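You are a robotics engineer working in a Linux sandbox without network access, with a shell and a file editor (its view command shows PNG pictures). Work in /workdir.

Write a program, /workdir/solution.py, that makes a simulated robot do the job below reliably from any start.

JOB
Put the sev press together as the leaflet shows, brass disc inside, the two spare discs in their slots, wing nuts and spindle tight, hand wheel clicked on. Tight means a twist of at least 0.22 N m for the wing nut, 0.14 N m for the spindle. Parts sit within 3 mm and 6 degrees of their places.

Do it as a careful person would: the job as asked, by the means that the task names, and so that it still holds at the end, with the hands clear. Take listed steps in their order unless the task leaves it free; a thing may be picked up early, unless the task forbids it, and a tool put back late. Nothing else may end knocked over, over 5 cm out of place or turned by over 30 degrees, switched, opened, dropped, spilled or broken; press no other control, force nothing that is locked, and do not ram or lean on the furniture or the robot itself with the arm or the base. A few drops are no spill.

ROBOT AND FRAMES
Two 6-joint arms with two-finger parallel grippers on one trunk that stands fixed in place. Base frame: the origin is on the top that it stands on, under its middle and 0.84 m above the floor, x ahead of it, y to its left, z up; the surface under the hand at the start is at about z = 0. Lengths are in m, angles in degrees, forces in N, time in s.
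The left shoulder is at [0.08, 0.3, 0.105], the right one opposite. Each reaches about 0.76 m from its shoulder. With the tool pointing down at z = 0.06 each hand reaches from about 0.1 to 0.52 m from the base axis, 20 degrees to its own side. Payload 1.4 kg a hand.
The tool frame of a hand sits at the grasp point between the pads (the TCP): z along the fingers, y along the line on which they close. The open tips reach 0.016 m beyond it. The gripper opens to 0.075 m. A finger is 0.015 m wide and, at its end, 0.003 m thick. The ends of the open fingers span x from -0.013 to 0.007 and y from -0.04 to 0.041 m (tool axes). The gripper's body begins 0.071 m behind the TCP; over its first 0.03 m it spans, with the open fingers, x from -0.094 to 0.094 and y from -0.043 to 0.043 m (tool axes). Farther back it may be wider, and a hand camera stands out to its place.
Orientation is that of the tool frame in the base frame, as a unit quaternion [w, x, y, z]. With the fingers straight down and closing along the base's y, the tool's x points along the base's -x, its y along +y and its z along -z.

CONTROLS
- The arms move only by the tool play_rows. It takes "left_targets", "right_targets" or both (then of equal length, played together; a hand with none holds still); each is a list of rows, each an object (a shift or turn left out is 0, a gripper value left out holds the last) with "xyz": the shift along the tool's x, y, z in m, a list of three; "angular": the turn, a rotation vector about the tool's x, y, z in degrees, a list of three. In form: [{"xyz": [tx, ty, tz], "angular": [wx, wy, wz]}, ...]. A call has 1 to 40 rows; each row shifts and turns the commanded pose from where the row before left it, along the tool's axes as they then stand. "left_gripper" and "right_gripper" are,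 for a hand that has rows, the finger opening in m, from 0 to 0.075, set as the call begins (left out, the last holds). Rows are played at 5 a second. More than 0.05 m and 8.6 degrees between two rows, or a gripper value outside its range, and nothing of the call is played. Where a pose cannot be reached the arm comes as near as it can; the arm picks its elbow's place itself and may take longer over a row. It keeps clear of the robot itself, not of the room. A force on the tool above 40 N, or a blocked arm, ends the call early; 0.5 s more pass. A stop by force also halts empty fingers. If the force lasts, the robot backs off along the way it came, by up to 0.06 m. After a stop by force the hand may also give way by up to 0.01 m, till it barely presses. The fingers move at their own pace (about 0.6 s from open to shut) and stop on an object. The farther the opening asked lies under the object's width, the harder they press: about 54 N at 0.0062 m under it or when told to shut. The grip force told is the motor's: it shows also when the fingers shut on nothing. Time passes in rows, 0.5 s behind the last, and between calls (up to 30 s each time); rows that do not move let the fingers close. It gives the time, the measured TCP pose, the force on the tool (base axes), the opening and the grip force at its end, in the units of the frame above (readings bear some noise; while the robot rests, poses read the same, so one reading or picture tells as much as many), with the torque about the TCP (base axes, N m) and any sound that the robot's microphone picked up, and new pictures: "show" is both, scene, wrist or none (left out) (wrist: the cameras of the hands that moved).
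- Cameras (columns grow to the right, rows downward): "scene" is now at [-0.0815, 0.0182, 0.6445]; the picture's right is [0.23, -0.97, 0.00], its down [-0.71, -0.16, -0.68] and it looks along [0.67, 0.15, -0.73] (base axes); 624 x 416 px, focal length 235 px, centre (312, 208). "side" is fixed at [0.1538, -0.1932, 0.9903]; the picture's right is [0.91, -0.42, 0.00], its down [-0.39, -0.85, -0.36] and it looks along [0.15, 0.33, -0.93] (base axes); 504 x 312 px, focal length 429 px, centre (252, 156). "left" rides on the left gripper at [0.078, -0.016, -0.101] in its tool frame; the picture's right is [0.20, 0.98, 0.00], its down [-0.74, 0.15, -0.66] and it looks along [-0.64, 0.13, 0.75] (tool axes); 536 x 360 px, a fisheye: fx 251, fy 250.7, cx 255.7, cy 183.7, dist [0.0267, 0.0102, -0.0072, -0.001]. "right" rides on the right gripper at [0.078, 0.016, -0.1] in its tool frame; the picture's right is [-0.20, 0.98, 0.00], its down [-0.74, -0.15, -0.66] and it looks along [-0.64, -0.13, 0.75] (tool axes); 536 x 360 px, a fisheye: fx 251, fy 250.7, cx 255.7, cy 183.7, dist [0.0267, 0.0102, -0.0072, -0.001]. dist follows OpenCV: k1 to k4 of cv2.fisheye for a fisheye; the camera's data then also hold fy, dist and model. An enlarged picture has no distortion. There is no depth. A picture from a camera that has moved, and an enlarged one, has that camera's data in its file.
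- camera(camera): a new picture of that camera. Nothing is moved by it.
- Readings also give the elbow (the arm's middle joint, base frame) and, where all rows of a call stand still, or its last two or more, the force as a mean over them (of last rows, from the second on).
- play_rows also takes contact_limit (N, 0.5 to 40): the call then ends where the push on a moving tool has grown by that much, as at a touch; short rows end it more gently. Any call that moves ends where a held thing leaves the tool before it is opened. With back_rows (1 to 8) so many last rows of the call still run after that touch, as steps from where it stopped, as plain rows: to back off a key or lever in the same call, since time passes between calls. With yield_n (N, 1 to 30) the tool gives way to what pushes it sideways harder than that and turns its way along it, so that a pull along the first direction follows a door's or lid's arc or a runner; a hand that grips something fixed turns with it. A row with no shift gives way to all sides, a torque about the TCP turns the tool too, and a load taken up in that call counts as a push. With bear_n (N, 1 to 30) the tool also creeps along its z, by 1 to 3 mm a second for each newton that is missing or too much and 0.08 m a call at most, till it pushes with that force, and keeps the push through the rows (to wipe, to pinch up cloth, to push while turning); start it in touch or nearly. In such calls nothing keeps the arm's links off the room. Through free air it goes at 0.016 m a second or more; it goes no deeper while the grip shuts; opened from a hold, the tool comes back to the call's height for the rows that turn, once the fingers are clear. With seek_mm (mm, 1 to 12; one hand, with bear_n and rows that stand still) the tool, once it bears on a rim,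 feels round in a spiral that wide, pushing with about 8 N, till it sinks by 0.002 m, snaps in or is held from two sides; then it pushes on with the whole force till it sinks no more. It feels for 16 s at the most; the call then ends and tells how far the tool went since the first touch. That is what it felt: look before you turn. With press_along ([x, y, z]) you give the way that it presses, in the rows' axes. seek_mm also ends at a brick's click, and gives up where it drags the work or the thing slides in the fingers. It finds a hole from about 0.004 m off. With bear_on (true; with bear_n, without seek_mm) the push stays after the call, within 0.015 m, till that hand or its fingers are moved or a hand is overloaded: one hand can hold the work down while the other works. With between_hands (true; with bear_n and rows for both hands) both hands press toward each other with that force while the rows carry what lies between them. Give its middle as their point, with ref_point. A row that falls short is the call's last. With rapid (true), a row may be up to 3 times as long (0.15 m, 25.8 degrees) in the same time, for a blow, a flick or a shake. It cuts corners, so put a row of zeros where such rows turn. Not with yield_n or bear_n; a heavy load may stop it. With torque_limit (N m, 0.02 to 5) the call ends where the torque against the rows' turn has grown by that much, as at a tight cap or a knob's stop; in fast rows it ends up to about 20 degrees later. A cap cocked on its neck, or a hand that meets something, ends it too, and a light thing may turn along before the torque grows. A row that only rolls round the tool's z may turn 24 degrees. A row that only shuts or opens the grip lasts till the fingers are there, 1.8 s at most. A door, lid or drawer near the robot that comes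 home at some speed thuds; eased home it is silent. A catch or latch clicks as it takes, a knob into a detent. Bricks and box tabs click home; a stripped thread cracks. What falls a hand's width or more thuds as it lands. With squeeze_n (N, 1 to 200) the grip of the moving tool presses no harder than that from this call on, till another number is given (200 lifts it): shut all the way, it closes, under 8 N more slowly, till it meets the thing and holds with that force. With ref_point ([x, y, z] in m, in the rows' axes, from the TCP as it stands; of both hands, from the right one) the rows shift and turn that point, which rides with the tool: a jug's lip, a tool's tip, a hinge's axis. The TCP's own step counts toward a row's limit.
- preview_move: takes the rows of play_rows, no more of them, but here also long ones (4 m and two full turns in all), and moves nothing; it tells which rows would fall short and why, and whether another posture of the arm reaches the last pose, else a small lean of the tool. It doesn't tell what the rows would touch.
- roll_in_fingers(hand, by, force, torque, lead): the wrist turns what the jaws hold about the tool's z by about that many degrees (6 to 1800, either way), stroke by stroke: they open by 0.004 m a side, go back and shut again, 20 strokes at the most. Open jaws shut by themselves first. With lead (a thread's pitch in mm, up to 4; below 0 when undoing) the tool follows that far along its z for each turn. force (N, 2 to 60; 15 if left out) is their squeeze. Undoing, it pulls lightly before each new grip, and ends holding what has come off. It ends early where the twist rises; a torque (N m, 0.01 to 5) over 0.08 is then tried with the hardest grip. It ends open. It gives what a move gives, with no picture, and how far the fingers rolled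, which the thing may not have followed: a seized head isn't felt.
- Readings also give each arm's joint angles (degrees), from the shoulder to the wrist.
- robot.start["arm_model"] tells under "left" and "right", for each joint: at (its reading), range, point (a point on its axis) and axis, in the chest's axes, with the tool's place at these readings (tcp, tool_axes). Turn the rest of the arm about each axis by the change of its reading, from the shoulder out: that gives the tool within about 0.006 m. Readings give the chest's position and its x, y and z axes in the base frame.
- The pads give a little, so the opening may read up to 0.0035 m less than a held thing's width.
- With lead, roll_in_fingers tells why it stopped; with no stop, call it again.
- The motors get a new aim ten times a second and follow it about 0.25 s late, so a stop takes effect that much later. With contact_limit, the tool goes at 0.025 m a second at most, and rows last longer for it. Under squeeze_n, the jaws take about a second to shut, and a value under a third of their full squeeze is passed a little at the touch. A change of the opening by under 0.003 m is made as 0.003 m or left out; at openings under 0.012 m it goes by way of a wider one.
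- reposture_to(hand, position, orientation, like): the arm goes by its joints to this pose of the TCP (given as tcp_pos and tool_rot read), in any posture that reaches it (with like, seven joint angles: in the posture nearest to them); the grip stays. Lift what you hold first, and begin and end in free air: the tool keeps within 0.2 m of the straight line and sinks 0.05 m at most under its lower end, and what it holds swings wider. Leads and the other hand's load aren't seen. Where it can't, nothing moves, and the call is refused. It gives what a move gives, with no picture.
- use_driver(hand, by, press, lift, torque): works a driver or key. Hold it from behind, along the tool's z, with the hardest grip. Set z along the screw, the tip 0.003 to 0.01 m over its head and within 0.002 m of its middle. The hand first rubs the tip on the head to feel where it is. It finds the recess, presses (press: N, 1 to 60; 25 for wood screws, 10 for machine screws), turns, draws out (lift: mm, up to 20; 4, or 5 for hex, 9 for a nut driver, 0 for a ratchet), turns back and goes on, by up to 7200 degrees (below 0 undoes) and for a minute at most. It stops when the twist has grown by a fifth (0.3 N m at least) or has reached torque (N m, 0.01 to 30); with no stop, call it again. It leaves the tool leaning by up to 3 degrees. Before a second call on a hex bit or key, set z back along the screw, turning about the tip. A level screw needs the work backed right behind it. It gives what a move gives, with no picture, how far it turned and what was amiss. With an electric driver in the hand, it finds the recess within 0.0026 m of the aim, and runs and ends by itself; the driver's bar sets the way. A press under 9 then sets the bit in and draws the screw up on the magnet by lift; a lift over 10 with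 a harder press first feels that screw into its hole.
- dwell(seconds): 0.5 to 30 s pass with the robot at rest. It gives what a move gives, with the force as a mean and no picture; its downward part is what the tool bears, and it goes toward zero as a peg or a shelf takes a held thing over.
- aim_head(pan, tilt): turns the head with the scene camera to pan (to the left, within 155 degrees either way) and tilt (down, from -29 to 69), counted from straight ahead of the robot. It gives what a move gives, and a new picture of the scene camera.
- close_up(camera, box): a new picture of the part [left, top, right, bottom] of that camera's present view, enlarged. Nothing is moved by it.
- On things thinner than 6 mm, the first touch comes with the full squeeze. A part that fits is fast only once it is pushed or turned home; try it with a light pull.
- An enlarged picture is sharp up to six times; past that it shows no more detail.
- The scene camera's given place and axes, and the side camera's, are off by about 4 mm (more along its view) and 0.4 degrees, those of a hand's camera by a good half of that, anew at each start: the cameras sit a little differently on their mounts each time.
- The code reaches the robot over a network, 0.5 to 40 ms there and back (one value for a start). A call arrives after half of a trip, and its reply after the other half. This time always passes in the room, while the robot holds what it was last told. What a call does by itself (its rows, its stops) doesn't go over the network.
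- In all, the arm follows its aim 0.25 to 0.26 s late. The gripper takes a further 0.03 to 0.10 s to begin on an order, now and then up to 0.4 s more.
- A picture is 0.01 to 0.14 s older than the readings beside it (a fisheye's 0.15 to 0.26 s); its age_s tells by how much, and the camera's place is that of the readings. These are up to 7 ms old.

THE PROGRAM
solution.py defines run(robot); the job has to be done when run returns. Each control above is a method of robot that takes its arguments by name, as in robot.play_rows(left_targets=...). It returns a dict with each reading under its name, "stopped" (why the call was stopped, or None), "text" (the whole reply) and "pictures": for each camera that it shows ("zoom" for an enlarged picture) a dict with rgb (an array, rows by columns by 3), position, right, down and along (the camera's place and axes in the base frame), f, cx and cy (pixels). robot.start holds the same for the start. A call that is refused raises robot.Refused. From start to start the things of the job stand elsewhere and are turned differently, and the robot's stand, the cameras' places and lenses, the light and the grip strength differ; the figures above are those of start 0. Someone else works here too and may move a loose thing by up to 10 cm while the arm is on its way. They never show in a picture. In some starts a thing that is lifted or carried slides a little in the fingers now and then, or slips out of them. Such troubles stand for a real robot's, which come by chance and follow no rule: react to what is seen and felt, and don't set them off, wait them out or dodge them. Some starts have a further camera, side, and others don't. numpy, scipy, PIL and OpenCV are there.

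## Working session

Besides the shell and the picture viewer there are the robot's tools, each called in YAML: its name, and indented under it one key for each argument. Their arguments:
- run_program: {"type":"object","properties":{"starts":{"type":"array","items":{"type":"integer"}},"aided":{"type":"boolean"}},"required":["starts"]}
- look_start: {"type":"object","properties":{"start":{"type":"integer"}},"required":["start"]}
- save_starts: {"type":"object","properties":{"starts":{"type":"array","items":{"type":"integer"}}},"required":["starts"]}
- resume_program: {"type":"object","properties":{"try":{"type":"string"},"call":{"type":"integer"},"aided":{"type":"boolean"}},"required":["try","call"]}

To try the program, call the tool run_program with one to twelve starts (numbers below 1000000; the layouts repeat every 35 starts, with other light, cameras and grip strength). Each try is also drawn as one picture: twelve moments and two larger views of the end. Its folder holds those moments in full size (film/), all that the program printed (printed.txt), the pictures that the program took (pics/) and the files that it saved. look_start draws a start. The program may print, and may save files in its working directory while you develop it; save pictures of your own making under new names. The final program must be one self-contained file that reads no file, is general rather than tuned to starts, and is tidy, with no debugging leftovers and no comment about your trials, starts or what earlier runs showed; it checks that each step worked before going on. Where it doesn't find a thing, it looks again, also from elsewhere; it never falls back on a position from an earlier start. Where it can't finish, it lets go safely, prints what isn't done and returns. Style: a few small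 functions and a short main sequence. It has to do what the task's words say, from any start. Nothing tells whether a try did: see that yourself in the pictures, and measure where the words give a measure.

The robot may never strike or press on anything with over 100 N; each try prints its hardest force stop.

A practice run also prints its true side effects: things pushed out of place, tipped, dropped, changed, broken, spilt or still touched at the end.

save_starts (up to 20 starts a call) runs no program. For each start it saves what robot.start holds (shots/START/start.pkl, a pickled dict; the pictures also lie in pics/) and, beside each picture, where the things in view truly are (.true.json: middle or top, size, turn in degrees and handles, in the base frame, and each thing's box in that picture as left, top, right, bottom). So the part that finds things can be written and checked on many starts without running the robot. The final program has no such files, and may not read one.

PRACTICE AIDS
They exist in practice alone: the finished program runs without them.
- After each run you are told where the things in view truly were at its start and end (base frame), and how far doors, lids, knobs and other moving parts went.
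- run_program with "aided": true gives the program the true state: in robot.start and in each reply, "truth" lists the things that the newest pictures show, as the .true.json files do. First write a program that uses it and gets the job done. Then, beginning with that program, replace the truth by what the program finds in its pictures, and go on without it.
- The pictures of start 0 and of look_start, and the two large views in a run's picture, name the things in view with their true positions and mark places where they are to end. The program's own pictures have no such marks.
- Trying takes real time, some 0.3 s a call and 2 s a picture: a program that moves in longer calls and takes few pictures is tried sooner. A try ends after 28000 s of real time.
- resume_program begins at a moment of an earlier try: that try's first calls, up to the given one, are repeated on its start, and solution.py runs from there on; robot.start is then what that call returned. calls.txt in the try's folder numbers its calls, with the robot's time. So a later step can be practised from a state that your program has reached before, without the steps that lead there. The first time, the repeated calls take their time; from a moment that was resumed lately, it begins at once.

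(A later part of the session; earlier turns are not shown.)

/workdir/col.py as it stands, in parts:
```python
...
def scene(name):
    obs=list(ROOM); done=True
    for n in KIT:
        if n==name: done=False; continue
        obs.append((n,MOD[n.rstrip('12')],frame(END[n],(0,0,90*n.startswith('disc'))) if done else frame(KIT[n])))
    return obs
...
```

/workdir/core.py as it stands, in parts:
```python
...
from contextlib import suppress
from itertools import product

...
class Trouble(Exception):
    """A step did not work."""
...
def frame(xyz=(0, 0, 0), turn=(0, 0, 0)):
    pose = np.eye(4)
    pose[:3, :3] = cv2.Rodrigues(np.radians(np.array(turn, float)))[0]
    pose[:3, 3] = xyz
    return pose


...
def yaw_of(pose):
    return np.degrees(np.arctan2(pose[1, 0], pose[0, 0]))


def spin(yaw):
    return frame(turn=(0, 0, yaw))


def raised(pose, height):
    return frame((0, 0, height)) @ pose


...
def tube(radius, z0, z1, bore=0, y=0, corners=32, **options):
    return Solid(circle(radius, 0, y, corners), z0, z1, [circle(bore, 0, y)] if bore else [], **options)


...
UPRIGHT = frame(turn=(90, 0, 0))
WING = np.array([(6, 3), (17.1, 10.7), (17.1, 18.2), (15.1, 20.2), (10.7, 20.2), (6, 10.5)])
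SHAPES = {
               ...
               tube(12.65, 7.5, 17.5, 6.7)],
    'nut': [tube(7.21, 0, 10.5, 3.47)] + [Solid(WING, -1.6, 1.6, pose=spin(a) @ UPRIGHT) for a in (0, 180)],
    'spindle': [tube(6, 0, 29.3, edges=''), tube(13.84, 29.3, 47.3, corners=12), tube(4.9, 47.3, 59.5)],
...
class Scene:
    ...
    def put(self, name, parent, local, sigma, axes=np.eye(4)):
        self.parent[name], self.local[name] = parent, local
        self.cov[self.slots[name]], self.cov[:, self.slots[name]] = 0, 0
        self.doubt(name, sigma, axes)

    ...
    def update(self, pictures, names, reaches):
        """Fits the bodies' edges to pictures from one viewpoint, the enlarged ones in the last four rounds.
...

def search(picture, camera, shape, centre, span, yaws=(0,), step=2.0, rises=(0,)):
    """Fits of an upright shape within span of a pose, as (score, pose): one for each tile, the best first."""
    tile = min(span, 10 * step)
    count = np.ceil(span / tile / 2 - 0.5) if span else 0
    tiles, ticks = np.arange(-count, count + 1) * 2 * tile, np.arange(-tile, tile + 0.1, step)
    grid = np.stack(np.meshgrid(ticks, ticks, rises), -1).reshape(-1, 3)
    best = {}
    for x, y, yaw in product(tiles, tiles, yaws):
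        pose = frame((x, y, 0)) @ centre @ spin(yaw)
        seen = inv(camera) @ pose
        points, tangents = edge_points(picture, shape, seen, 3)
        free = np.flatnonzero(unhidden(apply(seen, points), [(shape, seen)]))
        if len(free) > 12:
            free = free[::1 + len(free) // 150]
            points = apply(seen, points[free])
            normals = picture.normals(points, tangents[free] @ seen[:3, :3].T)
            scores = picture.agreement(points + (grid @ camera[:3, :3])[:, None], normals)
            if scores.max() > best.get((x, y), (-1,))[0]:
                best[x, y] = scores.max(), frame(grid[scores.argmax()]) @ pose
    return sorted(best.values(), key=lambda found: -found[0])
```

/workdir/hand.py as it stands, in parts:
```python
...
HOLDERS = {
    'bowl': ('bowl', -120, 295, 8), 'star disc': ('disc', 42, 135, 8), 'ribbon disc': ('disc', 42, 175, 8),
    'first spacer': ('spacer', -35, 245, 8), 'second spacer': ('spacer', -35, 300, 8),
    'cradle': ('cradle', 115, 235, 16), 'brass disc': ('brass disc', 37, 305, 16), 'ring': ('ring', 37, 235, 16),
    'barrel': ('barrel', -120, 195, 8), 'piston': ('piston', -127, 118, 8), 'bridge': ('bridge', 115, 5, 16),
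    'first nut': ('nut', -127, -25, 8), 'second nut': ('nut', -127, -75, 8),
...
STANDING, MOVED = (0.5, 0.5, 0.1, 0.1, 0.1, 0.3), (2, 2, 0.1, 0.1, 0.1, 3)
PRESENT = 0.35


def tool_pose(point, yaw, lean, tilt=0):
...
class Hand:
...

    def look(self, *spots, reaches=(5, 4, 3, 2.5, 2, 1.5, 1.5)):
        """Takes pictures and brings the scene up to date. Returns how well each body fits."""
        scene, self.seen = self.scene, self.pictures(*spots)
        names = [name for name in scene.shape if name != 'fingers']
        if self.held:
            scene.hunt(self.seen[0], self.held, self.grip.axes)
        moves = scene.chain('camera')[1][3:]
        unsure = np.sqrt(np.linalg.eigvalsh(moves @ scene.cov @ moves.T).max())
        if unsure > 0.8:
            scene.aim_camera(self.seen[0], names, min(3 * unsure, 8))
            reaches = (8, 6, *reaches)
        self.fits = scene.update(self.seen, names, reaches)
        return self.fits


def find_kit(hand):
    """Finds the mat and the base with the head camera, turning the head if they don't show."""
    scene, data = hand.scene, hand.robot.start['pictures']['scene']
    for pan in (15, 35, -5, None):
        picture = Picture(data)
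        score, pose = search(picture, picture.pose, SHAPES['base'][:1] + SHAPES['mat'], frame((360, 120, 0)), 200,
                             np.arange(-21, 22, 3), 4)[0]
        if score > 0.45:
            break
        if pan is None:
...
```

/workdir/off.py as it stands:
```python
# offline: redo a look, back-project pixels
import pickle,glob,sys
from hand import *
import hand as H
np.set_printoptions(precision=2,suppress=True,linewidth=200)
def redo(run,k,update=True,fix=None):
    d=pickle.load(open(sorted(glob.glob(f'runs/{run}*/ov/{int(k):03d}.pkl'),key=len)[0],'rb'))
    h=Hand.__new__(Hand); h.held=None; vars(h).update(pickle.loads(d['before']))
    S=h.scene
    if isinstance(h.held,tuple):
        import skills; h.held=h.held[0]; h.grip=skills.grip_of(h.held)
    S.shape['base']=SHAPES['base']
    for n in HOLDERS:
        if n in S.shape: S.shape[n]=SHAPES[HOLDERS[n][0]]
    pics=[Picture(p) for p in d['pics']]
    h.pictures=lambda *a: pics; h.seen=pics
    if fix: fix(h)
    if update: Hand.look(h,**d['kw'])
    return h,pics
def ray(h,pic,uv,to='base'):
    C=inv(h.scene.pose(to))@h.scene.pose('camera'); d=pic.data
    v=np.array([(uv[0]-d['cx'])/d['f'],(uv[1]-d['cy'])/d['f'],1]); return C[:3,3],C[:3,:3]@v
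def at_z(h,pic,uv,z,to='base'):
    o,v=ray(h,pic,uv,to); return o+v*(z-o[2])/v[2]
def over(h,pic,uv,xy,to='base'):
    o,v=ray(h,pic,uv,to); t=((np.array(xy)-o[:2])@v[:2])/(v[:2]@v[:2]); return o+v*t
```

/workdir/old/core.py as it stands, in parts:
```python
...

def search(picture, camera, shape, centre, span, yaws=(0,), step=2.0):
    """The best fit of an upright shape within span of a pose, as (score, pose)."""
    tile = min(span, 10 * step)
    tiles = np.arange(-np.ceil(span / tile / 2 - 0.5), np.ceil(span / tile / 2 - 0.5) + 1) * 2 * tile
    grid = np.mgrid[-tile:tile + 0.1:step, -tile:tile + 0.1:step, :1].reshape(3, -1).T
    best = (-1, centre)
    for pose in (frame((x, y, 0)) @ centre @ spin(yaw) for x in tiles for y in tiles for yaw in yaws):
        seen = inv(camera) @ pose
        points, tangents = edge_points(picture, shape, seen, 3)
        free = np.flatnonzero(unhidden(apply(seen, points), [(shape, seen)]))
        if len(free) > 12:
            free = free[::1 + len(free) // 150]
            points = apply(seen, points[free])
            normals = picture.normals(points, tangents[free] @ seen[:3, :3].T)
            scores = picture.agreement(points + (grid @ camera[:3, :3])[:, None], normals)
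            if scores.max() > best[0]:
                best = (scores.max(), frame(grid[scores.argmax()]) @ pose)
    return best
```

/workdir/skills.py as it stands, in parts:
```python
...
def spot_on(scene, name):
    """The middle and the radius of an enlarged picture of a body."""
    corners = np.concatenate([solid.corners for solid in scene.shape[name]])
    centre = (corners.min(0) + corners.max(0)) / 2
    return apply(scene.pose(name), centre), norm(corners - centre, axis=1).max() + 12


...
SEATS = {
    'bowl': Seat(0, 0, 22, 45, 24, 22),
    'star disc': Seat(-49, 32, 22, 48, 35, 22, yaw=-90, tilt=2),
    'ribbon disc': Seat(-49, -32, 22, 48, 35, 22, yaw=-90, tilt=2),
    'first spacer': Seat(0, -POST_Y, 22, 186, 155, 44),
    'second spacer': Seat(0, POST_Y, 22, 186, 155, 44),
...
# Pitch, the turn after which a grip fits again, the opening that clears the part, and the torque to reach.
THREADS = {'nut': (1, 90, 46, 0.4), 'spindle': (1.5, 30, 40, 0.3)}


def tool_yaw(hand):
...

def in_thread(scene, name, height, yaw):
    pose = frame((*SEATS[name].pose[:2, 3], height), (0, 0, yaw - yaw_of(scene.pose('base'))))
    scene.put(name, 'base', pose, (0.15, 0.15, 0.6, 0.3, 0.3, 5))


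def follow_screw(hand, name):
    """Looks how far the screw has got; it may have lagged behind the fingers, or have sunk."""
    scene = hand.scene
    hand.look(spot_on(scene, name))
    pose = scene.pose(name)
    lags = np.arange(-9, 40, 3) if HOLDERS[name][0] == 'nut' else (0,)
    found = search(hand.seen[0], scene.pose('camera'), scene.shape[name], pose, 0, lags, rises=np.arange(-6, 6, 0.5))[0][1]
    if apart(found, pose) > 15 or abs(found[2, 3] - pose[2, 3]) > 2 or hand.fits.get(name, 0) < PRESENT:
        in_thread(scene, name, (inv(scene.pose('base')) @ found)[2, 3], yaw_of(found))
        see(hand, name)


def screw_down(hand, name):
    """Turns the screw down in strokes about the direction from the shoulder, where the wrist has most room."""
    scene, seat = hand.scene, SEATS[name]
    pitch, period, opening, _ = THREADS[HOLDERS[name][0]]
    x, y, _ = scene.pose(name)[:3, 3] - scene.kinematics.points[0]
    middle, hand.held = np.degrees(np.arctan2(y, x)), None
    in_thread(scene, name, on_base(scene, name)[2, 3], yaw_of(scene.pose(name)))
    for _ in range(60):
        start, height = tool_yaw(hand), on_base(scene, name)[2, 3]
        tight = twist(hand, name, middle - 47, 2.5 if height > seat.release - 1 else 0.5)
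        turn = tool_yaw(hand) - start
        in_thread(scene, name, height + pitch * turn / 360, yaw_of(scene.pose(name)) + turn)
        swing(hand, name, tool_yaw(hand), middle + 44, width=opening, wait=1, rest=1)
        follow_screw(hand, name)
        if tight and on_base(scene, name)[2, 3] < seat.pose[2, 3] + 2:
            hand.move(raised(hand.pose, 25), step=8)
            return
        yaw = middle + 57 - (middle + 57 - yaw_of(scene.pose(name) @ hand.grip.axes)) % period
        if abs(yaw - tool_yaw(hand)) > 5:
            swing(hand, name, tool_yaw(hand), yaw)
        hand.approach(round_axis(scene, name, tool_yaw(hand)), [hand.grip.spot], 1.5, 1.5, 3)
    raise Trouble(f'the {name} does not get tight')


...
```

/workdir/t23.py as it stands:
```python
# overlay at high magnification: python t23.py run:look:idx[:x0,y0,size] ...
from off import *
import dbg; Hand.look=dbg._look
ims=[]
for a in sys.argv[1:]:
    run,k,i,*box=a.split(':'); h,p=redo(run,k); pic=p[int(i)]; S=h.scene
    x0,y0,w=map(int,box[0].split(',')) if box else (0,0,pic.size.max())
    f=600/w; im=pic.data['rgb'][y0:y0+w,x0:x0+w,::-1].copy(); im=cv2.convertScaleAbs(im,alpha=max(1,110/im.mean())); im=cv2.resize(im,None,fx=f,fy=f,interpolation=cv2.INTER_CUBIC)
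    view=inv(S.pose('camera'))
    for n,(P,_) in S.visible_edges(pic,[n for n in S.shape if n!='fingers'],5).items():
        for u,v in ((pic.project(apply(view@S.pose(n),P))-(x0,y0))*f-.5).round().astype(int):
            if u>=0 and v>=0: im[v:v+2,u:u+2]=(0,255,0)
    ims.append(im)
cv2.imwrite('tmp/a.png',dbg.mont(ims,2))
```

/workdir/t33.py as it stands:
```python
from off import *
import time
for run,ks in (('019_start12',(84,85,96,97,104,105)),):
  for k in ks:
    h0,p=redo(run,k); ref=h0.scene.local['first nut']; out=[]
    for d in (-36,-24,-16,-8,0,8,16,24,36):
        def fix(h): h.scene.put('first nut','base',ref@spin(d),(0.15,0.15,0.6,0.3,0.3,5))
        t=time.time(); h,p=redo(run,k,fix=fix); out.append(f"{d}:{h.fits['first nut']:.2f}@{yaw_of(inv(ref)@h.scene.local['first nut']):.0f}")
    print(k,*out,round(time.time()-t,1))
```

View /workdir/tmp/a.png

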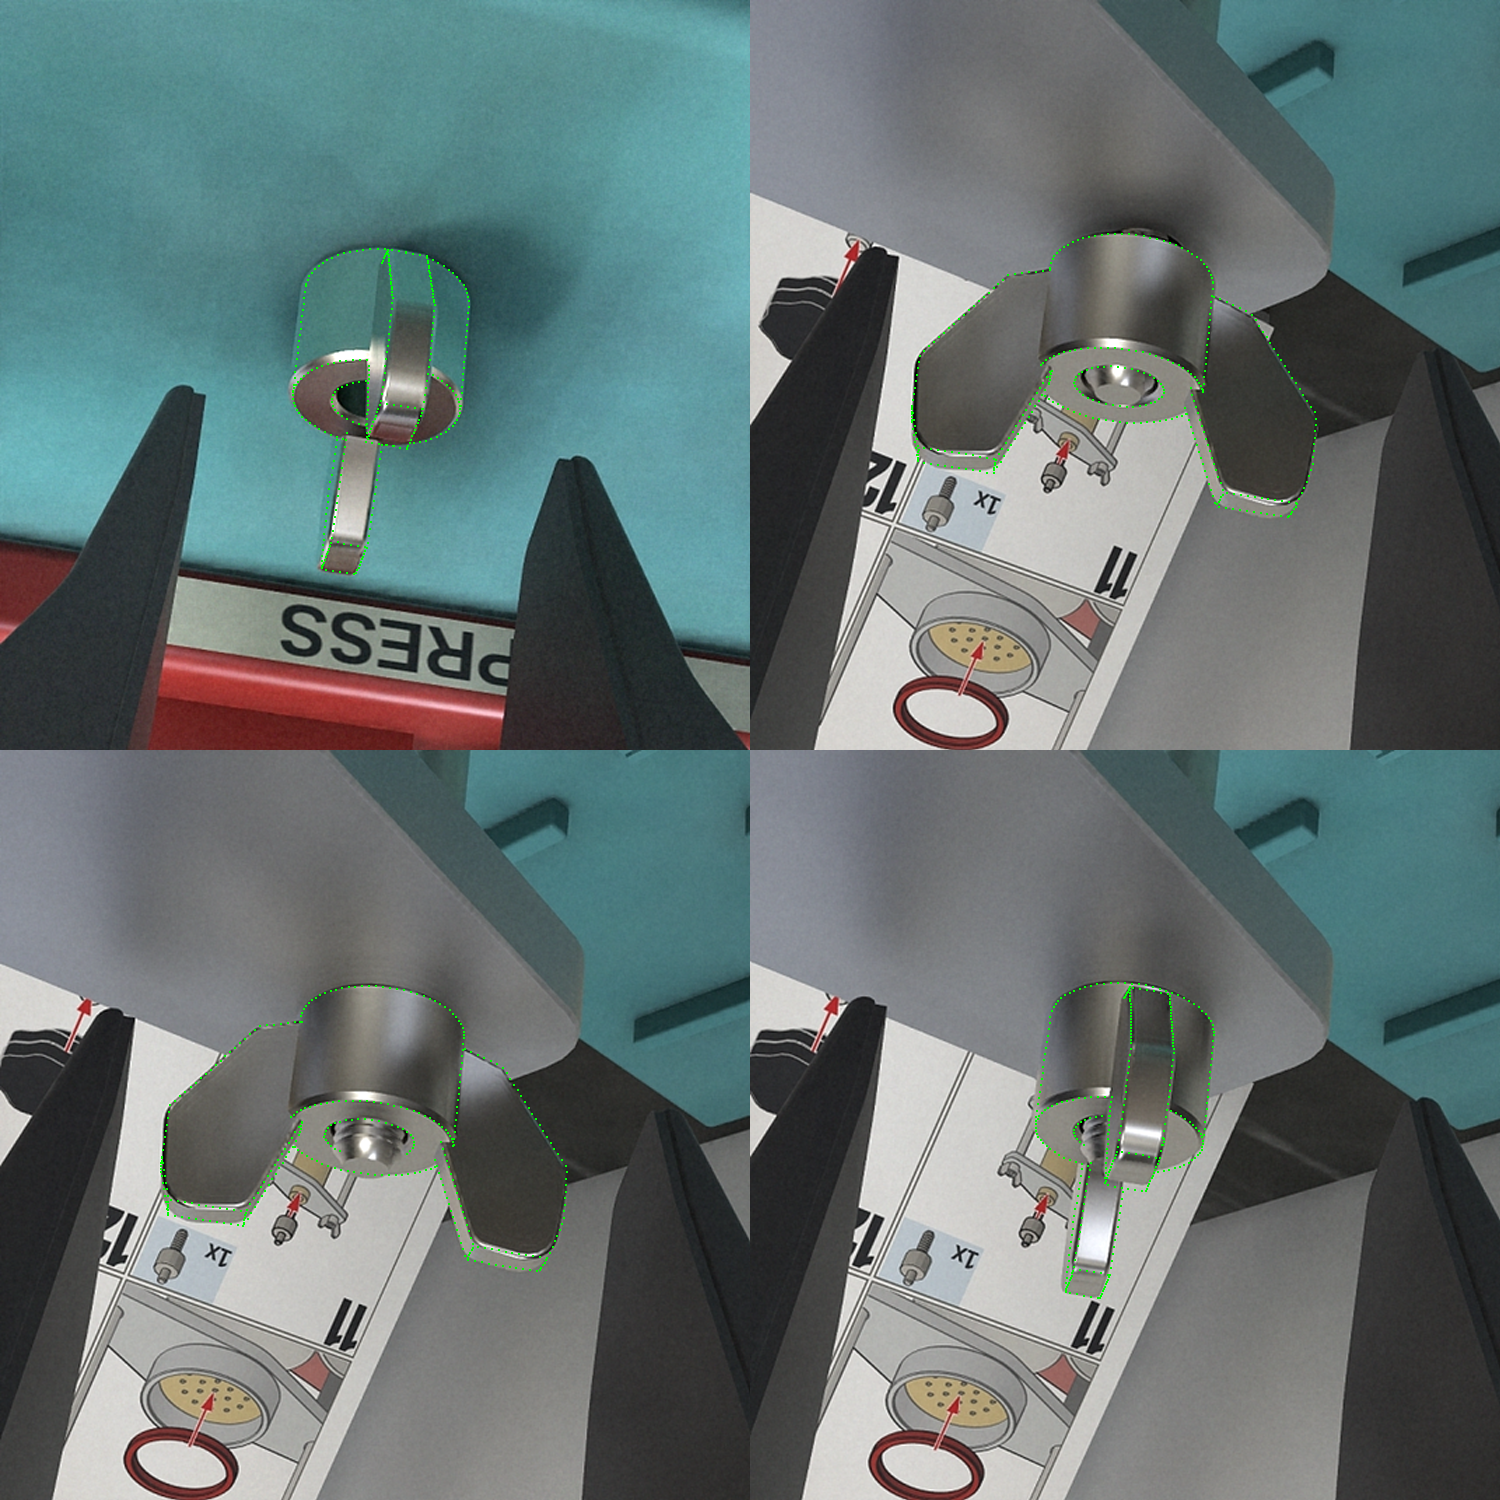

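```bash
cd /workdir; python - <<'E'
s=open('core.py').read()
s=s.replace("WING = np.array([(6, 3), (17.1, 10.7), (17.1, 18.2), (15.1, 20.2), (10.7, 20.2), (6, 10.5)])","WING = np.array([(6, 1.1), (10.8, 2.6), (17.2, 11.3), (17.2, 16.1), (16.1, 19.8), (9.7, 19.8), (6, 10.8)])")
s=s.replace("tube(7.21, 0, 10.5, 3.47)","tube(7.28, 0, 10.8, 3.7)")
s=s.replace("from itertools","from copy import deepcopy\nfrom itertools")
s=s.replace("""def search(picture, camera, shape, centre, span, yaws=(0,), step=2.0, rises=(0,)):""","""def search(picture, camera, shape, centre, span, yaws=(0,), step=2.0):""")
s=s.replace("""    tile = min(span, 10 * step)
    count = np.ceil(span / tile / 2 - 0.5) if span else 0
    tiles, ticks = np.arange(-count, count + 1) * 2 * tile, np.arange(-tile, tile + 0.1, step)
    grid = np.stack(np.meshgrid(ticks, ticks, rises), -1).reshape(-1, 3)
""","""    count = np.ceil(span / step / 20 - 0.5)
    tiles, grid = np.arange(-count, count + 1) * 20 * step, np.mgrid[-10:11, -10:11, :1].reshape(3, -1).T * step
""")
open('core.py','w').write(s)
s=open('hand.py').read()
s=s.replace("    def look(self, *spots, reaches=(5, 4, 3, 2.5, 2, 1.5, 1.5)):","    def look(self, *spots, reaches=REACHES):")
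s=s.replace("PRESENT = 0.35\n","PRESENT = 0.35\nREACHES = (5, 4, 3, 2.5, 2, 1.5, 1.5)\n")
s=s.replace('''        return self.fits

''','''        return self.fits

    def choose(self, name, poses, sigma):
        """Of several guesses at a body's pose on its parent, keeps the one that fits the last pictures best."""
        def fits(scene, pose):
            scene.put(name, scene.parent[name], pose, sigma)
            return scene.update(self.seen, [name], REACHES)

        best = max(poses, key=lambda pose: fits(deepcopy(self.scene), pose).get(name, 0))
        self.fits.update(fits(self.scene, best))

''',1)
open('hand.py','w').write(s)
s=open('skills.py').read()
i=s.index('def in_thread'); j=s.index('def screw_down')
s=s[:i]+'''def in_thread(scene, name, height, yaw):
    pose = frame((*SEATS[name].pose[:2, 3], height), (0, 0, yaw - yaw_of(scene.pose('base'))))
    scene.put(name, 'base', pose, THREADED)


def follow_screw(hand, name):
    """Looks how far the screw has got; it may have lagged behind the fingers, or stand at another height."""
    expected = hand.scene.local[name]
    hand.look(spot_on(hand.scene, name))
    if HOLDERS[name][0] == 'nut':
        hand.choose(name, [expected @ spin(lag) for lag in range(0, 40, 8)], THREADED)
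    if hand.fits.get(name, 0) < PRESENT + 0.1:
        hand.choose(name, [raised(expected, rise) @ spin(lag) for rise in range(-8, 9, 2) for lag in (0, 12, 24)], THREADED)
    if hand.fits.get(name, 0) < PRESENT - 0.1:
        raise Trouble(f'the {name} is not in its thread')


'''+s[j:]
s=s.replace("'spindle': (1.5, 30, 40, 0.3)}\n","'spindle': (1.5, 30, 40, 0.3)}\nTHREADED = (0.15, 0.15, 0.6, 0.3, 0.3, 5)\n")
open('skills.py','w').write(s)
E
python t33.py
```

```text
84 -36:0.43@-22 -24:0.67@-3 -16:0.74@-0 -8:0.74@0 0:0.74@1 8:0.74@1 16:0.75@3 24:0.58@17 36:0.46@27 0.2
85 -36:0.37@-30 -24:0.40@-20 -16:0.40@-20 -8:0.53@-10 0:0.71@0 8:0.70@0 16:0.50@15 24:0.44@23 36:0.41@35 0.2
96 -36:0.43@-21 -24:0.59@-6 -16:0.74@-0 -8:0.74@0 0:0.74@1 8:0.74@1 16:0.73@2 24:0.55@17 36:0.47@24 0.2
97 -36:0.34@-30 -24:0.36@-27 -16:0.41@-17 -8:0.50@-10 0:0.74@0 8:0.74@0 16:0.50@12 24:0.44@22 36:0.40@30 0.2
104 -36:0.36@-31 -24:0.68@-2 -16:0.73@-0 -8:0.73@0 0:0.73@1 8:0.74@1 16:0.74@2 24:0.53@17 36:0.46@24 0.2
105 -36:0.35@-31 -24:0.40@-22 -16:0.38@-19 -8:0.56@-11 0:0.75@0 8:0.49@10 16:0.51@15 24:0.49@21 36:0.39@32 0.3
```

run_program:
  starts: [3,5,9,14]

```text
start 3: the program ran to its end; ended at 132 s after 154 calls; force stops 0; side effects: none; picture: runs/024_start3/film.png
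truly, at the start (base frame, m): press base middle [0.35, 0.063, 0.092], turned -89.0 degrees; catch bowl middle [0.231, 0.355, 0.021], turned -89.0 degrees; black spacer middle [0.316, 0.362, 0.033], turned -89.0 degrees; black spacer middle [0.317, 0.307, 0.033], turned -89.0 degrees; disc cradle middle [0.467, 0.301, 0.026], turned -89.0 degrees; brass sev disc middle [0.388, 0.369, 0.018], turned -89.0 degrees; steel star disc middle [0.397, 0.199, 0.033], turned -179.0 degrees; copper ribbon disc middle [0.396, 0.239, 0.033], turned -179.0 degrees; red sealing ring middle [0.389, 0.299, 0.018], turned -89.0 degrees; brass barrel middle [0.233, 0.255, 0.043], turned -89.0 degrees; piston middle [0.228, 0.178, 0.035], turned -89.0 degrees; top bridge middle [0.473, 0.071, 0.025], turned -89.0 degrees; wing nut middle [0.232, 0.035, 0.018], turned 1.0 degrees; wing nut middle [0.233, -0.015, 0.018], turned 1.0 degrees; spindle middle [0.319, 0.247, 0.039], turned -89.0 degrees; black hand wheel middle [0.23, 0.102, 0.02], turned -89.0 degrees
truly, at the end (base frame, m): press base middle [0.35, 0.063, 0.092], turned -89.0 degrees; catch bowl middle [0.358, 0.064, 0.035], turned 128.0 degrees; black spacer middle [0.316, 0.362, 0.033], turned -89.0 degrees; black spacer middle [0.317, 0.307, 0.033], turned -89.0 degrees; disc cradle middle [0.467, 0.301, 0.026], turned -89.0 degrees; brass sev disc middle [0.388, 0.369, 0.018], turned -89.0 degrees; steel star disc middle [0.309, 0.092, 0.047], turned 91.0 degrees; copper ribbon disc middle [0.31, 0.03, 0.047], turned 91.0 degrees; red sealing ring middle [0.389, 0.299, 0.018], turned -89.0 degrees; brass barrel middle [0.233, 0.255, 0.043], turned -89.0 degrees; piston middle [0.228, 0.178, 0.035], turned -89.0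 degrees; top bridge middle [0.473, 0.071, 0.025], turned -89.0 degrees; wing nut middle [0.232, 0.035, 0.018], turned 1.0 degrees; wing nut middle [0.233, -0.015, 0.018], turned 1.0 degrees; spindle middle [0.319, 0.247, 0.039], turned -89.0 degrees; black hand wheel middle [0.23, 0.102, 0.02], turned -89.0 degrees
ribbon disc: the ribbon disc does not sit right
ribbon disc: no room to take the ribbon disc
STOP 148 out of reach
ribbon disc: no room to take the ribbon disc
STOP 151 out of reach
ribbon disc: no room to take the ribbon disc
STOP 154 out of reach
Stopped: no room to take the ribbon disc.
Not done: ribbon disc, first spacer, second spacer, cradle, brass disc, ring, barrel, piston, bridge, first nut, second nut, spindle, wheel

start 5: the program ran to its end; ended at 290 s after 331 calls; force stops 0; side effects: none; picture: runs/024_start5/film.png
truly, at the start (base frame, m): press base middle [0.351, 0.071, 0.092], turned -83.0 degrees; catch bowl middle [0.203, 0.349, 0.021], turned -83.0 degrees; black spacer middle [0.287, 0.365, 0.033], turned -83.0 degrees; black spacer middle [0.294, 0.31, 0.033], turned -83.0 degrees; disc cradle middle [0.444, 0.319, 0.026], turned -83.0 degrees; brass sev disc middle [0.358, 0.379, 0.018], turned -83.0 degrees; steel star disc middle [0.384, 0.211, 0.033], turned -173.0 degrees; copper ribbon disc middle [0.379, 0.251, 0.033], turned -173.0 degrees; red sealing ring middle [0.366, 0.31, 0.018], turned -83.0 degrees; brass barrel middle [0.216, 0.25, 0.043], turned -83.0 degrees; piston middle [0.218, 0.173, 0.035], turned -83.0 degrees; top bridge middle [0.473, 0.091, 0.025], turned -83.0 degrees; wing nut middle [0.237, 0.031, 0.018], turned 7.0 degrees; wing nut middle [0.243, -0.019, 0.018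], turned 7.0 degrees; spindle middle [0.301, 0.251, 0.039], turned -83.0 degrees; black hand wheel middle [0.228, 0.097, 0.02], turned -83.0 degrees
truly, at the end (base frame, m): press base middle [0.351, 0.071, 0.092], turned -83.0 degrees; catch bowl middle [0.36, 0.073, 0.035], turned 138.0 degrees; black spacer middle [0.351, 0.133, 0.047], turned -114.0 degrees; black spacer middle [0.367, 0.01, 0.047], turned -112.0 degrees; disc cradle middle [0.359, 0.072, 0.081], turned -83.0 degrees; brass sev disc middle [0.359, 0.072, 0.079], turned 106.0 degrees; steel star disc middle [0.307, 0.097, 0.048], turned 97.0 degrees; copper ribbon disc middle [0.315, 0.033, 0.048], turned 97.0 degrees; red sealing ring middle [0.363, 0.309, 0.018], turned -79.0 degrees; brass barrel middle [0.216, 0.25, 0.043], turned -83.0 degrees; piston middle [0.219, 0.173, 0.035], turned -83.0 degrees; top bridge middle [0.473, 0.091, 0.025], turned -83.0 degrees; wing nut middle [0.237, 0.031, 0.018], turned 7.0 degrees; wing nut middle [0.243, -0.019, 0.018], turned 7.0 degrees; spindle middle [0.301, 0.251, 0.039], turned -83.0 degrees; black hand wheel middle [0.228, 0.097, 0.02], turned -83.0 degrees
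cradle: the fingers have missed the cradle
ring: the ring is not in the fingers
ring: no room to take the ring
STOP 325 out of reach
ring: no room to take the ring
STOP 328 out of reach
ring: no room to take the ring
STOP 331 out of reach
Stopped: no room to take the ring.
Not done: ring, barrel, piston, bridge, first nut, second nut, spindle, wheel

start 9: the program ran to its end; ended at 283 s after 305 calls; force stops 0; side effects: none; picture: runs/024_start9/film.png
truly, at the start (base frame, m): press base middle [0.345, 0.062, 0.092], turned -87.0 degrees; catch bowl middle [0.216, 0.35, 0.021], turned -87.0 degrees; black spacer middle [0.3, 0.36, 0.033], turned -87.0 degrees; black spacer middle [0.303, 0.305, 0.033], turned -87.0 degrees; disc cradle middle [0.454, 0.304, 0.026], turned -87.0 degrees; brass sev disc middle [0.372, 0.369, 0.018], turned -87.0 degrees; steel star disc middle [0.387, 0.2, 0.033], turned -177.0 degrees; copper ribbon disc middle [0.384, 0.24, 0.033], turned -177.0 degrees; red sealing ring middle [0.376, 0.3, 0.018], turned -87.0 degrees; brass barrel middle [0.221, 0.25, 0.043], turned -87.0 degrees; piston middle [0.219, 0.173, 0.035], turned -87.0 degrees; top bridge middle [0.467, 0.074, 0.025], turned -87.0 degrees; wing nut middle [0.227, 0.03, 0.018], turned 3.0 degrees; wing nut middle [0.23, -0.02, 0.018], turned 3.0 degrees; spindle middle [0.307, 0.245, 0.039], turned -87.0 degrees; black hand wheel middle [0.223, 0.097, 0.02], turned -87.0 degrees
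truly, at the end (base frame, m): press base middle [0.345, 0.062, 0.092], turned -87.0 degrees; catch bowl middle [0.354, 0.064, 0.035], turned 138.0 degrees; black spacer middle [0.349, 0.124, 0.047], turned -117.0 degrees; black spacer middle [0.357, 0.001, 0.047], turned -101.0 degrees; disc cradle middle [0.353, 0.062, 0.081], turned -87.0 degrees; brass sev disc middle [0.353, 0.063, 0.079], turned 94.0 degrees; steel star disc middle [0.302, 0.09, 0.047], turned 93.0 degrees; copper ribbon disc middle [0.306, 0.026, 0.047], turned 94.0 degrees; red sealing ring middle [0.371, 0.3, 0.018], turned -83.0 degrees; brass barrel middle [0.221, 0.25, 0.043], turned -87.0 degrees; piston middle [0.219, 0.173, 0.035], turned -87.0 degrees; top bridge middle [0.467, 0.074, 0.025], turned -87.0 degrees; wing nut middle [0.227, 0.03, 0.018], turned 3.0 degrees; wing nut middle [0.23, -0.02, 0.018], turned 3.0 degrees; spindle middle [0.307, 0.245, 0.039], turned -87.0 degrees; black hand wheel middle [0.223, 0.097, 0.02], turned -87.0 degrees
ring: the ring is not in the fingers
ring: no room to take the ring
STOP 299 out of reach
ring: no room to take the ring
STOP 302 out of reach
ring: no room to take the ring
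STOP 305 out of reach
Stopped: no room to take the ring.
Not done: ring, barrel, piston, bridge, first nut, second nut, spindle, wheel

start 14: the program ran to its end; ended at 112 s after 127 calls; force stops 0; side effects: none; picture: runs/024_start14/film.png
truly, at the start (base frame, m): press base middle [0.358, 0.175, 0.092], turned -87.0 degrees; catch bowl middle [0.232, 0.464, 0.021], turned -87.0 degrees; black spacer middle [0.317, 0.473, 0.033], turned -87.0 degrees; black spacer middle [0.319, 0.418, 0.033], turned -87.0 degrees; disc cradle middle [0.47, 0.415, 0.026], turned -87.0 degrees; brass sev disc middle [0.388, 0.481, 0.018], turned -87.0 degrees; steel star disc middle [0.401, 0.312, 0.033], turned -177.0 degrees; copper ribbon disc middle [0.399, 0.352, 0.033], turned -177.0 degrees; red sealing ring middle [0.392, 0.412, 0.018], turned -87.0 degrees; brass barrel middle [0.237, 0.364, 0.043], turned -87.0 degrees; piston middle [0.234, 0.287, 0.035], turned -87.0 degrees; top bridge middle [0.481, 0.186, 0.025], turned -87.0 degrees; wing nut middle [0.241, 0.144, 0.018], turned 3.0 degrees; wing nut middle [0.243, 0.094, 0.018], turned 3.0 degrees; spindle middle [0.322, 0.358, 0.039], turned -87.0 degrees; black hand wheel middle [0.237, 0.211, 0.02], turned -87.0 degrees
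truly, at the end (base frame, m): press base middle [0.358, 0.175, 0.092], turned -87.0 degrees; catch bowl middle [0.366, 0.175, 0.035], turned 131.0 degrees; black spacer middle [0.317, 0.473, 0.033], turned -87.0 degrees; black spacer middle [0.319, 0.418, 0.033], turned -87.0 degrees; disc cradle middle [0.47, 0.415, 0.026], turned -87.0 degrees; brass sev disc middle [0.388, 0.481, 0.018], turned -87.0 degrees; steel star disc middle [0.316, 0.204, 0.048], turned 93.0 degrees; copper ribbon disc middle [0.319, 0.14, 0.047], turned 92.0 degrees; red sealing ring middle [0.392, 0.412, 0.018], turned -87.0 degrees; brass barrel middle [0.237, 0.364, 0.043], turned -87.0 degrees; piston middle [0.234, 0.287, 0.035], turned -87.0 degrees; top bridge middle [0.481, 0.186, 0.025], turned -87.0 degrees; wing nut middle [0.241, 0.144, 0.018], turned 3.0 degrees; wing nut middle [0.243, 0.094, 0.018], turned 3.0 degrees; spindle middle [0.322, 0.358, 0.039], turned -87.0 degrees; black hand wheel middle [0.237, 0.211, 0.02], turned -87.0 degrees
ribbon disc: the ribbon disc does not sit right
ribbon disc: no room to take the ribbon disc
STOP 121 out of reach
ribbon disc: no room to take the ribbon disc
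STOP 124 out of reach
ribbon disc: no room to take the ribbon disc
STOP 127 out of reach
Stopped: no room to take the ribbon disc.
Not done: ribbon disc, first spacer, second spacer, cradle, brass disc, ring, barrel, piston, bridge, first nut, second nut, spindle, wheel
```

```bash
cd /workdir; for r in runs/024_*; do echo $r; grep DONE $r/trace.txt | cut -c6-; done
```

```text
runs/024_start14
bowl #47 t41 [0.0 0.2 21.4 -0.4 -0.1 0.1] 0.86
star disc #84 t72 [-49.8 33.4 24.3 -1.5 -0.9 -89.6] 0.74
runs/024_start3
bowl #64 t51 [0.5 0.6 21.5 -0.4 -0.2 0.1] 0.83
star disc #105 t85 [-49.5 33.3 22.6 -1.9 -0.2 -89.0] 0.74
runs/024_start5
bowl #64 t49 [0.6 1.5 21.5 -0.4 -0.1 0.2] 0.81
star disc #104 t82 [-49.0 32.1 22.6 -0.4 -0.2 -90.1] 0.79
ribbon disc #145 t116 [-49.7 -31.3 24.5 -1.4 -0.0 -89.7] 0.70
first spacer #180 t149 [-0.6 -62.1 21.9 -0.3 -0.4 -0.1] 0.81
second spacer #214 t180 [-0.2 61.9 21.0 -0.1 -0.2 -0.0] 0.78
cradle #264 t227 [0.3 0.6 71.8 0.0 0.1 0.0] 0.80
brass disc #306 t264 [-0.1 0.1 77.4 0.0 -0.2 -0.1] 0.54
runs/024_start9
bowl #45 t39 [1.3 0.9 21.5 -0.3 -0.2 0.3] 0.85
star disc #84 t72 [-49.6 33.1 23.0 -1.6 -0.2 -89.2] 0.70
ribbon disc #123 t105 [-49.5 -30.9 22.2 -1.7 0.1 -88.7] 0.75
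first spacer #162 t144 [-0.5 -62.0 22.1 -0.2 -0.3 -0.1] 0.83
second spacer #197 t181 [0.3 61.3 21.2 -0.1 -0.5 0.1] 0.82
cradle #239 t220 [0.7 -0.6 71.8 0.0 0.3 0.0] 0.83
brass disc #278 t255 [-0.0 -0.0 77.8 0.0 -0.3 -0.0] 0.90
```

```bash
cd /workdir; for r in 5 9; do grep -A22 "===== ring" runs/024_start$r/trace.txt | cut -c1-230 | grep -v approach; done; grep -A16 "===== cradle" runs/024_start5/trace.txt | cut -c1-200 | grep -v approach; grep "check_seat ribbon" runs/024_start*/trace.txt; head -16 runs/024_start5/looks.txt | cut -c1-260 | sed 's/d=\[.*\]//'
```

```text
===== ring 306 real 498
#307 t268 travel n12 tool [-98.0 139.2 180.7 30.0 167.0 -2.8] miss [2.0 -0.7 0.8] w20.0/0 F[-0.6 -0.9 -0.5] Tz0.0   
   look 67 view_from ring fit 0.68 base 0.57 at [37.3 235.0 15.6 -0.0 -0.0 -0.1] 
#309 t271 travel n7 tool [34.1 235.9 73.9 36.8 139.2 -12.2] miss [1.6 -1.4 1.3] w67.0/0 F[0.5 0.2 1.1] Tz0.01   
   look 68 pick ring fit 0.92 base 0.54 at [37.0 235.0 15.5 0.0 0.1 59.9] 
#312 t272 pick n3 tool [30.7 238.7 38.3 37.4 138.9 -12.9] miss [-2.1 0.8 -1.2] w67.0/0 F[2.2 0.1 0.5] Tz-0.01   
   look 69 pick ring fit 0.82 base 0.58 at [37.2 234.9 15.4 -0.0 0.1 59.9] 
#318 t278 pick n0 tool [34.2 236.9 29.2 37.0 138.7 -12.8] miss  w43.1/5 F[-1.1 -0.3 3.2] Tz0.13   
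   look 70 pick ring fit 0.45 base 0.54 at [37.3 235.2 15.2 0.6 0.2 59.9] inhand [1.9 0.4 0.2 -0.2 0.9 0.3]
#321 t280 pick n4 tool [32.6 237.6 66.2 37.3 138.8 -12.6] miss [-1.3 0.7 -7.3] w23.8/0 F[0.6 0.4 0.1] Tz0.01 RAISED stopped in row 4 (left hand): the held thing left the tool; the commanded pose is now the measured one 
#322 t282 back_off n4 tool [32.1 237.0 105.2 37.1 139.0 -12.6] miss [-0.3 -0.6 -1.0] w0.0/0 F[-1.8 -0.3 -0.8] Tz0.02   
#323 t284 travel n6 tool [-100.5 143.4 178.8 30.1 167.7 -2.7] miss [-1.2 2.9 -1.1] w20.0/0 F[-0.4 0.3 -1.6] Tz0.0   
   look 71 view_from ring fit 0.52 base 0.58 at [38.2 236.6 7.8 -0.0 0.0 59.6] 
#325 t285 back_off n4 tool [-99.5 141.9 204.1 30.0 167.3 -2.9] miss [0.8 -1.9 -15.0] w20.0/0 F[-0.4 0.3 -0.1] Tz-0.02 out of reach  
#326 t286 travel n1 tool [-100.3 141.0 180.8 30.0 167.5 -2.8] miss [-0.9 0.4 0.9] w20.0/0 F[1.0 -0.4 0.4] Tz-0.01   
   look 72 view_from ring fit 0.49 base 0.58 at [38.5 236.6 7.8 -0.0 0.0 59.7] 
#328 t288 back_off n5 tool [-99.3 140.0 204.3 30.0 167.4 -3.1] miss [0.9 -1.1 -16.7] w20.0/0 F[-0.6 1.1 -1.3] Tz0.01 out of reach  
#329 t289 travel n1 tool [-99.6 141.7 180.7 29.2 167.5 -2.4] miss [-0.4 1.0 0.8] w20.0/0 F[0.0 -0.5 0.3] Tz-0.01   
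   look 73 view_from ring fit 0.52 base 0.57 at [38.8 236.6 7.8 -0.0 0.0 59.7] 
#331 t290 back_off n4 tool [-99.6 142.6 203.9 29.4 167.3 -2.1] miss [-0.2 0.6 -17.0] w20.0/0 F[-1.2 0.5 -1.0] Tz-0.01 out of reach  
===== ring 278 real 445
#279 t259 travel n11 tool [-99.7 139.4 180.3 29.9 167.4 -3.3] miss [0.2 -0.3 0.2] w19.9/0 F[-0.1 -0.6 -1.3] Tz-0.03   
   look 54 view_from ring fit 0.77 base 0.60 at [37.0 235.0 15.9 0.1 -0.1 0.0] 
#281 t261 travel n7 tool [35.1 238.7 73.2 37.2 139.0 -11.9] miss [2.5 1.4 0.2] w66.6/0 F[1.2 0.5 0.2] Tz0.0   
   look 55 pick ring fit 0.93 base 0.58 at [36.7 235.5 15.8 0.1 -0.0 60.0] 
#284 t263 pick n3 tool [30.9 237.4 40.2 37.1 138.8 -12.4] miss [-1.4 -0.7 0.3] w66.6/0 F[0.7 0.5 1.3] Tz0.02   
   look 56 pick ring fit 0.87 base 0.62 at [36.9 235.4 15.8 0.0 0.0 60.0] 
#292 t270 pick n0 tool [35.2 237.4 30.3 36.7 137.9 -12.4] miss  w41.2/5 F[-1.8 -0.1 3.2] Tz0.17   
   look 57 pick ring fit 0.42 base 0.67 at [37.5 235.9 15.5 0.2 0.5 60.0] inhand [3.8 0.2 0.4 0.5 1.5 -0.0]
#295 t272 pick n4 tool [31.7 237.7 64.5 36.7 139.0 -12.6] miss [-3.5 0.6 -10.5] w24.4/0 F[0.8 -0.7 0.2] Tz0.0 RAISED stopped in row 4 (left hand): the held thing left the tool; the commanded pose is now the measured one 
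#296 t273 back_off n4 tool [31.8 238.3 103.4 37.0 139.3 -12.7] miss [0.1 0.5 -1.1] w1.7/0 F[-2.5 0.5 -1.0] Tz0.02   
#297 t275 travel n7 tool [-101.0 139.2 178.9 29.7 167.1 -2.9] miss [-1.2 -0.9 -1.2] w20.0/0 F[-0.1 0.3 -1.2] Tz-0.01   
   look 58 view_from ring fit 0.51 base 0.61 at [36.6 237.5 8.1 0.0 -0.0 60.0] 
#299 t277 back_off n4 tool [-99.7 139.3 215.1 29.6 167.2 -2.9] miss [0.9 -0.5 -4.0] w20.0/0 F[-0.6 0.9 -1.3] Tz-0.02 out of reach  
#300 t278 travel n2 tool [-100.1 139.8 180.0 29.6 167.5 -2.7] miss [-0.5 -0.4 -0.0] w20.0/0 F[0.2 -0.3 0.0] Tz-0.02   
   look 59 view_from ring fit 0.57 base 0.60 at [37.3 237.7 8.1 0.0 -0.0 60.0] 
#302 t280 back_off n4 tool [-99.3 139.4 214.0 29.8 167.0 -3.0] miss [0.8 -0.6 -6.1] w20.0/0 F[-0.1 0.1 -0.6] Tz0.03 out of reach  
#303 t281 travel n2 tool [-98.3 140.3 180.3 29.2 167.7 -2.5] miss [1.2 0.1 0.3] w20.0/0 F[0.2 -1.0 -0.4] Tz-0.02   
===== cradle 214 real 333
#215 t183 travel n9 tool [-98.8 140.6 181.5 29.4 167.2 -3.4] miss [0.7 0.5 1.5] w20.2/0 F[0.9 0.2 1.5] Tz-0.02   
   look 50 view_from cradle fit 0.52 base 0.55 at [115.9 234.8 15.5 0.0 0.1 -0.3] 
#217 t185 travel n8 tool [89.1 215.9 81.8 58.6 139.9 -16.0] miss [-3.8 -2.4 -1.6] w20.2/0 F[-0.3 -0.9 -0.4] Tz0.03   
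   look 51 pick cradle fit 0.81 base 0.53 at [115.7 234.6 15.5 -0.0 0.1 -0.1] 
#220 t187 pick n3 tool [96.6 217.3 52.7 57.7 138.7 -16.2] miss [3.5 0.2 2.2] w20.2/0 F[0.4 0.0 0.3] Tz-0.04   
   look 52 pick cradle fit 0.80 base 0.51 at [115.6 234.7 15.5 -0.0 0.1 -0.1] 
#226 t191 pick n0 tool [94.4 217.5 39.3 57.4 138.4 -15.5] miss  w7.8/42 F[-0.1 0.7 1.1] Tz-0.03   
#227 t192 pick n0 tool [93.6 217.5 38.3 57.5 138.6 -15.6] miss  w19.8/0 F[1.3 0.2 0.4] Tz0.01   
#228 t194 back_off n5 tool [91.6 217.9 74.8 57.7 138.9 -16.1] miss [-2.0 0.2 -3.6] w19.8/0 F[-0.6 0.6 -0.9] Tz0.01   
#229 t196 travel n8 tool [-98.7 140.1 181.9 29.6 167.5 -3.1] miss [0.9 -0.1 1.9] w19.8/0 F[-0.7 0.1 -0.4] Tz0.0   
   look 53 view_from cradle fit 0.45 base 0.59 at [115.7 234.6 15.5 -0.0 0.1 -0.1] 
#231 t199 travel n8 tool [91.3 217.8 84.2 57.8 139.4 -15.6] miss [-1.7 -0.0 0.8] w19.8/0 F[-0.8 -1.0 -0.2] Tz0.03   
   look 54 pick cradle fit 0.80 base 0.53 at [115.2 233.4 15.5 -0.2 0.2 1.3] 
runs/024_start14/trace.txt:   look 25 check_seat ribbon disc fit 0.73 base 0.74 at [-50.1 -30.4 25.3 -2.1 -0.4 -90.3] 
runs/024_start3/trace.txt:   look 35 check_seat ribbon disc fit 0.82 base 0.71 at [-49.8 -30.4 24.8 -2.0 -0.4 -90.0] 
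runs/024_start5/trace.txt:   look 35 check_seat ribbon disc fit 0.70 base 0.71 at [-49.7 -31.3 24.5 -1.4 -0.0 -89.7] 
runs/024_start9/trace.txt:   look 25 check_seat ribbon disc fit 0.75 base 0.72 at [-49.5 -30.9 22.2 -1.7 0.1 -88.7] 
look 1 survey t=0  basse:69 brasc:82 brige:71 crale:64 matat:58 ribsc:74 rinng:89 secer:81 stasc:78
look 2 view_from t=4  barel:80 basse:65 bowwl:73 brasc:84 brige:59 crale:53 firer:66 matat:56 pison:78 ribsc:40 rinng:74 secer:74 spile:66 stasc:66 wheel:87
look 3 view_from t=6  barel:76 basse:62 bowwl:65 brasc:78 brige:56 crale:53 firut:72 firer:71 matat:77 pison:71 ribsc:66 rinng:67 secut:65 secer:66 spile:69 stasc:44 wheel:77
look 4 view_from t=8  basse:68 brige:67 crale:61 firut:63 matat:95 ribsc:62 secut:66 stasc:66 wheel:85
look 5 view_from t=10  barel:78 basse:62 bowwl:63 brasc:79 brige:56 crale:53 firut:77 firer:71 matat:80 pison:71 ribsc:59 rinng:63 secut:68 secer:71 spile:67 stasc:30 wheel:77
look 6 find_again t=10  barel:77 basse:59 bowwl:66 brasc:79 brige:62 crale:68 firut:72 firer:70 matat:86 pison:72 ribsc:79 rinng:62 secut:68 secer:65 spile:77 stasc:42 wheel:79
look 7 find_again t=10  barel:78 basse:64 bowwl:65 brasc:78 brige:57 crale:51 firut:75 firer:70 matat:81 pison:71 ribsc:56 rinng:63 secut:67 secer:67 spile:66 stasc:20 wheel:80
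look 8 find_again t=10  barel:80 basse:59 bowwl:66 brasc:77 brige:68 crale:64 firut:75 firer:72 matat:83 pison:72 ribsc:78 rinng:64 secut:67 secer:68 spile:72 stasc:24 wheel:79
look 9 find_again t=10  barel:76 basse:62 bowwl:67 brasc:79 brige:68 crale:64 firut:74 firer:73 matat:86 pison:70 ribsc:76 rinng:63 secut:66 secer:67 spile:67 stasc:37 wheel:78
look 10 find_again t=10  barel:78 basse:62 bowwl:65 brasc:79 brige:57 crale:67 firut:76 firer:70 matat:81 pison:72 ribsc:80 rinng:84 secut:64 secer:67 spile:75 stasc:30 wheel:80
look 11 find_again t=10  barel:77 basse:62 bowwl:64 brasc:84 brige:58 crale:70 firut:74 firer:88 matat:79 pison:69 ribsc:66 rinng:87 secut:64 secer:63 spile:71 stasc:36 wheel:79
look 12 find_again t=10  barel:78 basse:62 bowwl:62 brasc:85 brige:59 crale:72 firut:73 firer:88 matat:79 pison:70 ribsc:79 rinng:88 secut:68 secer:65 spile:72 stasc:30 wheel:82
look 13 find_again t=10  barel:80 basse:67 bowwl:68 brasc:78 brige:66 crale:50 firut:72 firer:75 matat:79 pison:70 ribsc:61 rinng:60 secut:67 secer:69 spile:63 wheel:82
look 14 find_again t=10  barel:79 basse:66 bowwl:66 brasc:78 brige:76 crale:52 firut:72 firer:71 matat:81 pison:69 ribsc:61 rinng:63 secut:64 secer:65 spile:64 wheel:82
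look 15 pick t=22  barel:72 bowwl:81 brasc:61 crale:70 firer:70 matat:73 ribsc:57 rinng:77 secer:76 spile:69 stasc:70
look 16 pick t=24  barel:62 bowwl:82 crale:68 firer:66 matat:74 ribsc:74 rinng:78 spile:80
```

```bash
cd /workdir; python t23.py 024_start9:55:1 024_start9:56:1 024_start9:57:1 024_start5:70:1; sed -n '/===== ring/,$p' runs/024_start9/trace.txt | grep approach | cut -c1-150
```

```text
#287 t264 approach n1 tool [32.3 238.0 34.3 37.2 138.7 -12.4] miss [-0.0 0.1 1.6] w66.6/0 F[1.2 -0.5 0.7] Tz-0.01   
#288 t264 approach n1 tool [32.7 238.0 29.7 37.2 138.7 -12.3] miss [0.2 0.1 -0.7] w66.6/0 F[0.3 -0.2 -0.1] Tz0.02   
#289 t265 approach n1 tool [33.3 237.8 28.4 37.2 138.7 -12.2] miss [0.8 -0.0 -0.1] w66.6/0 F[0.1 0.6 0.8] Tz0.03   
#290 t266 approach n1 tool [31.9 238.2 27.3 37.0 138.9 -12.2] miss [-0.7 0.3 -0.7] w66.6/0 F[0.3 0.4 1.0] Tz0.04   
#291 t267 approach n1 tool [32.1 238.0 27.4 37.2 138.8 -12.3] miss [-0.4 0.1 0.1] w66.6/0 F[-0.1 0.0 -0.3] Tz-0.04   
```

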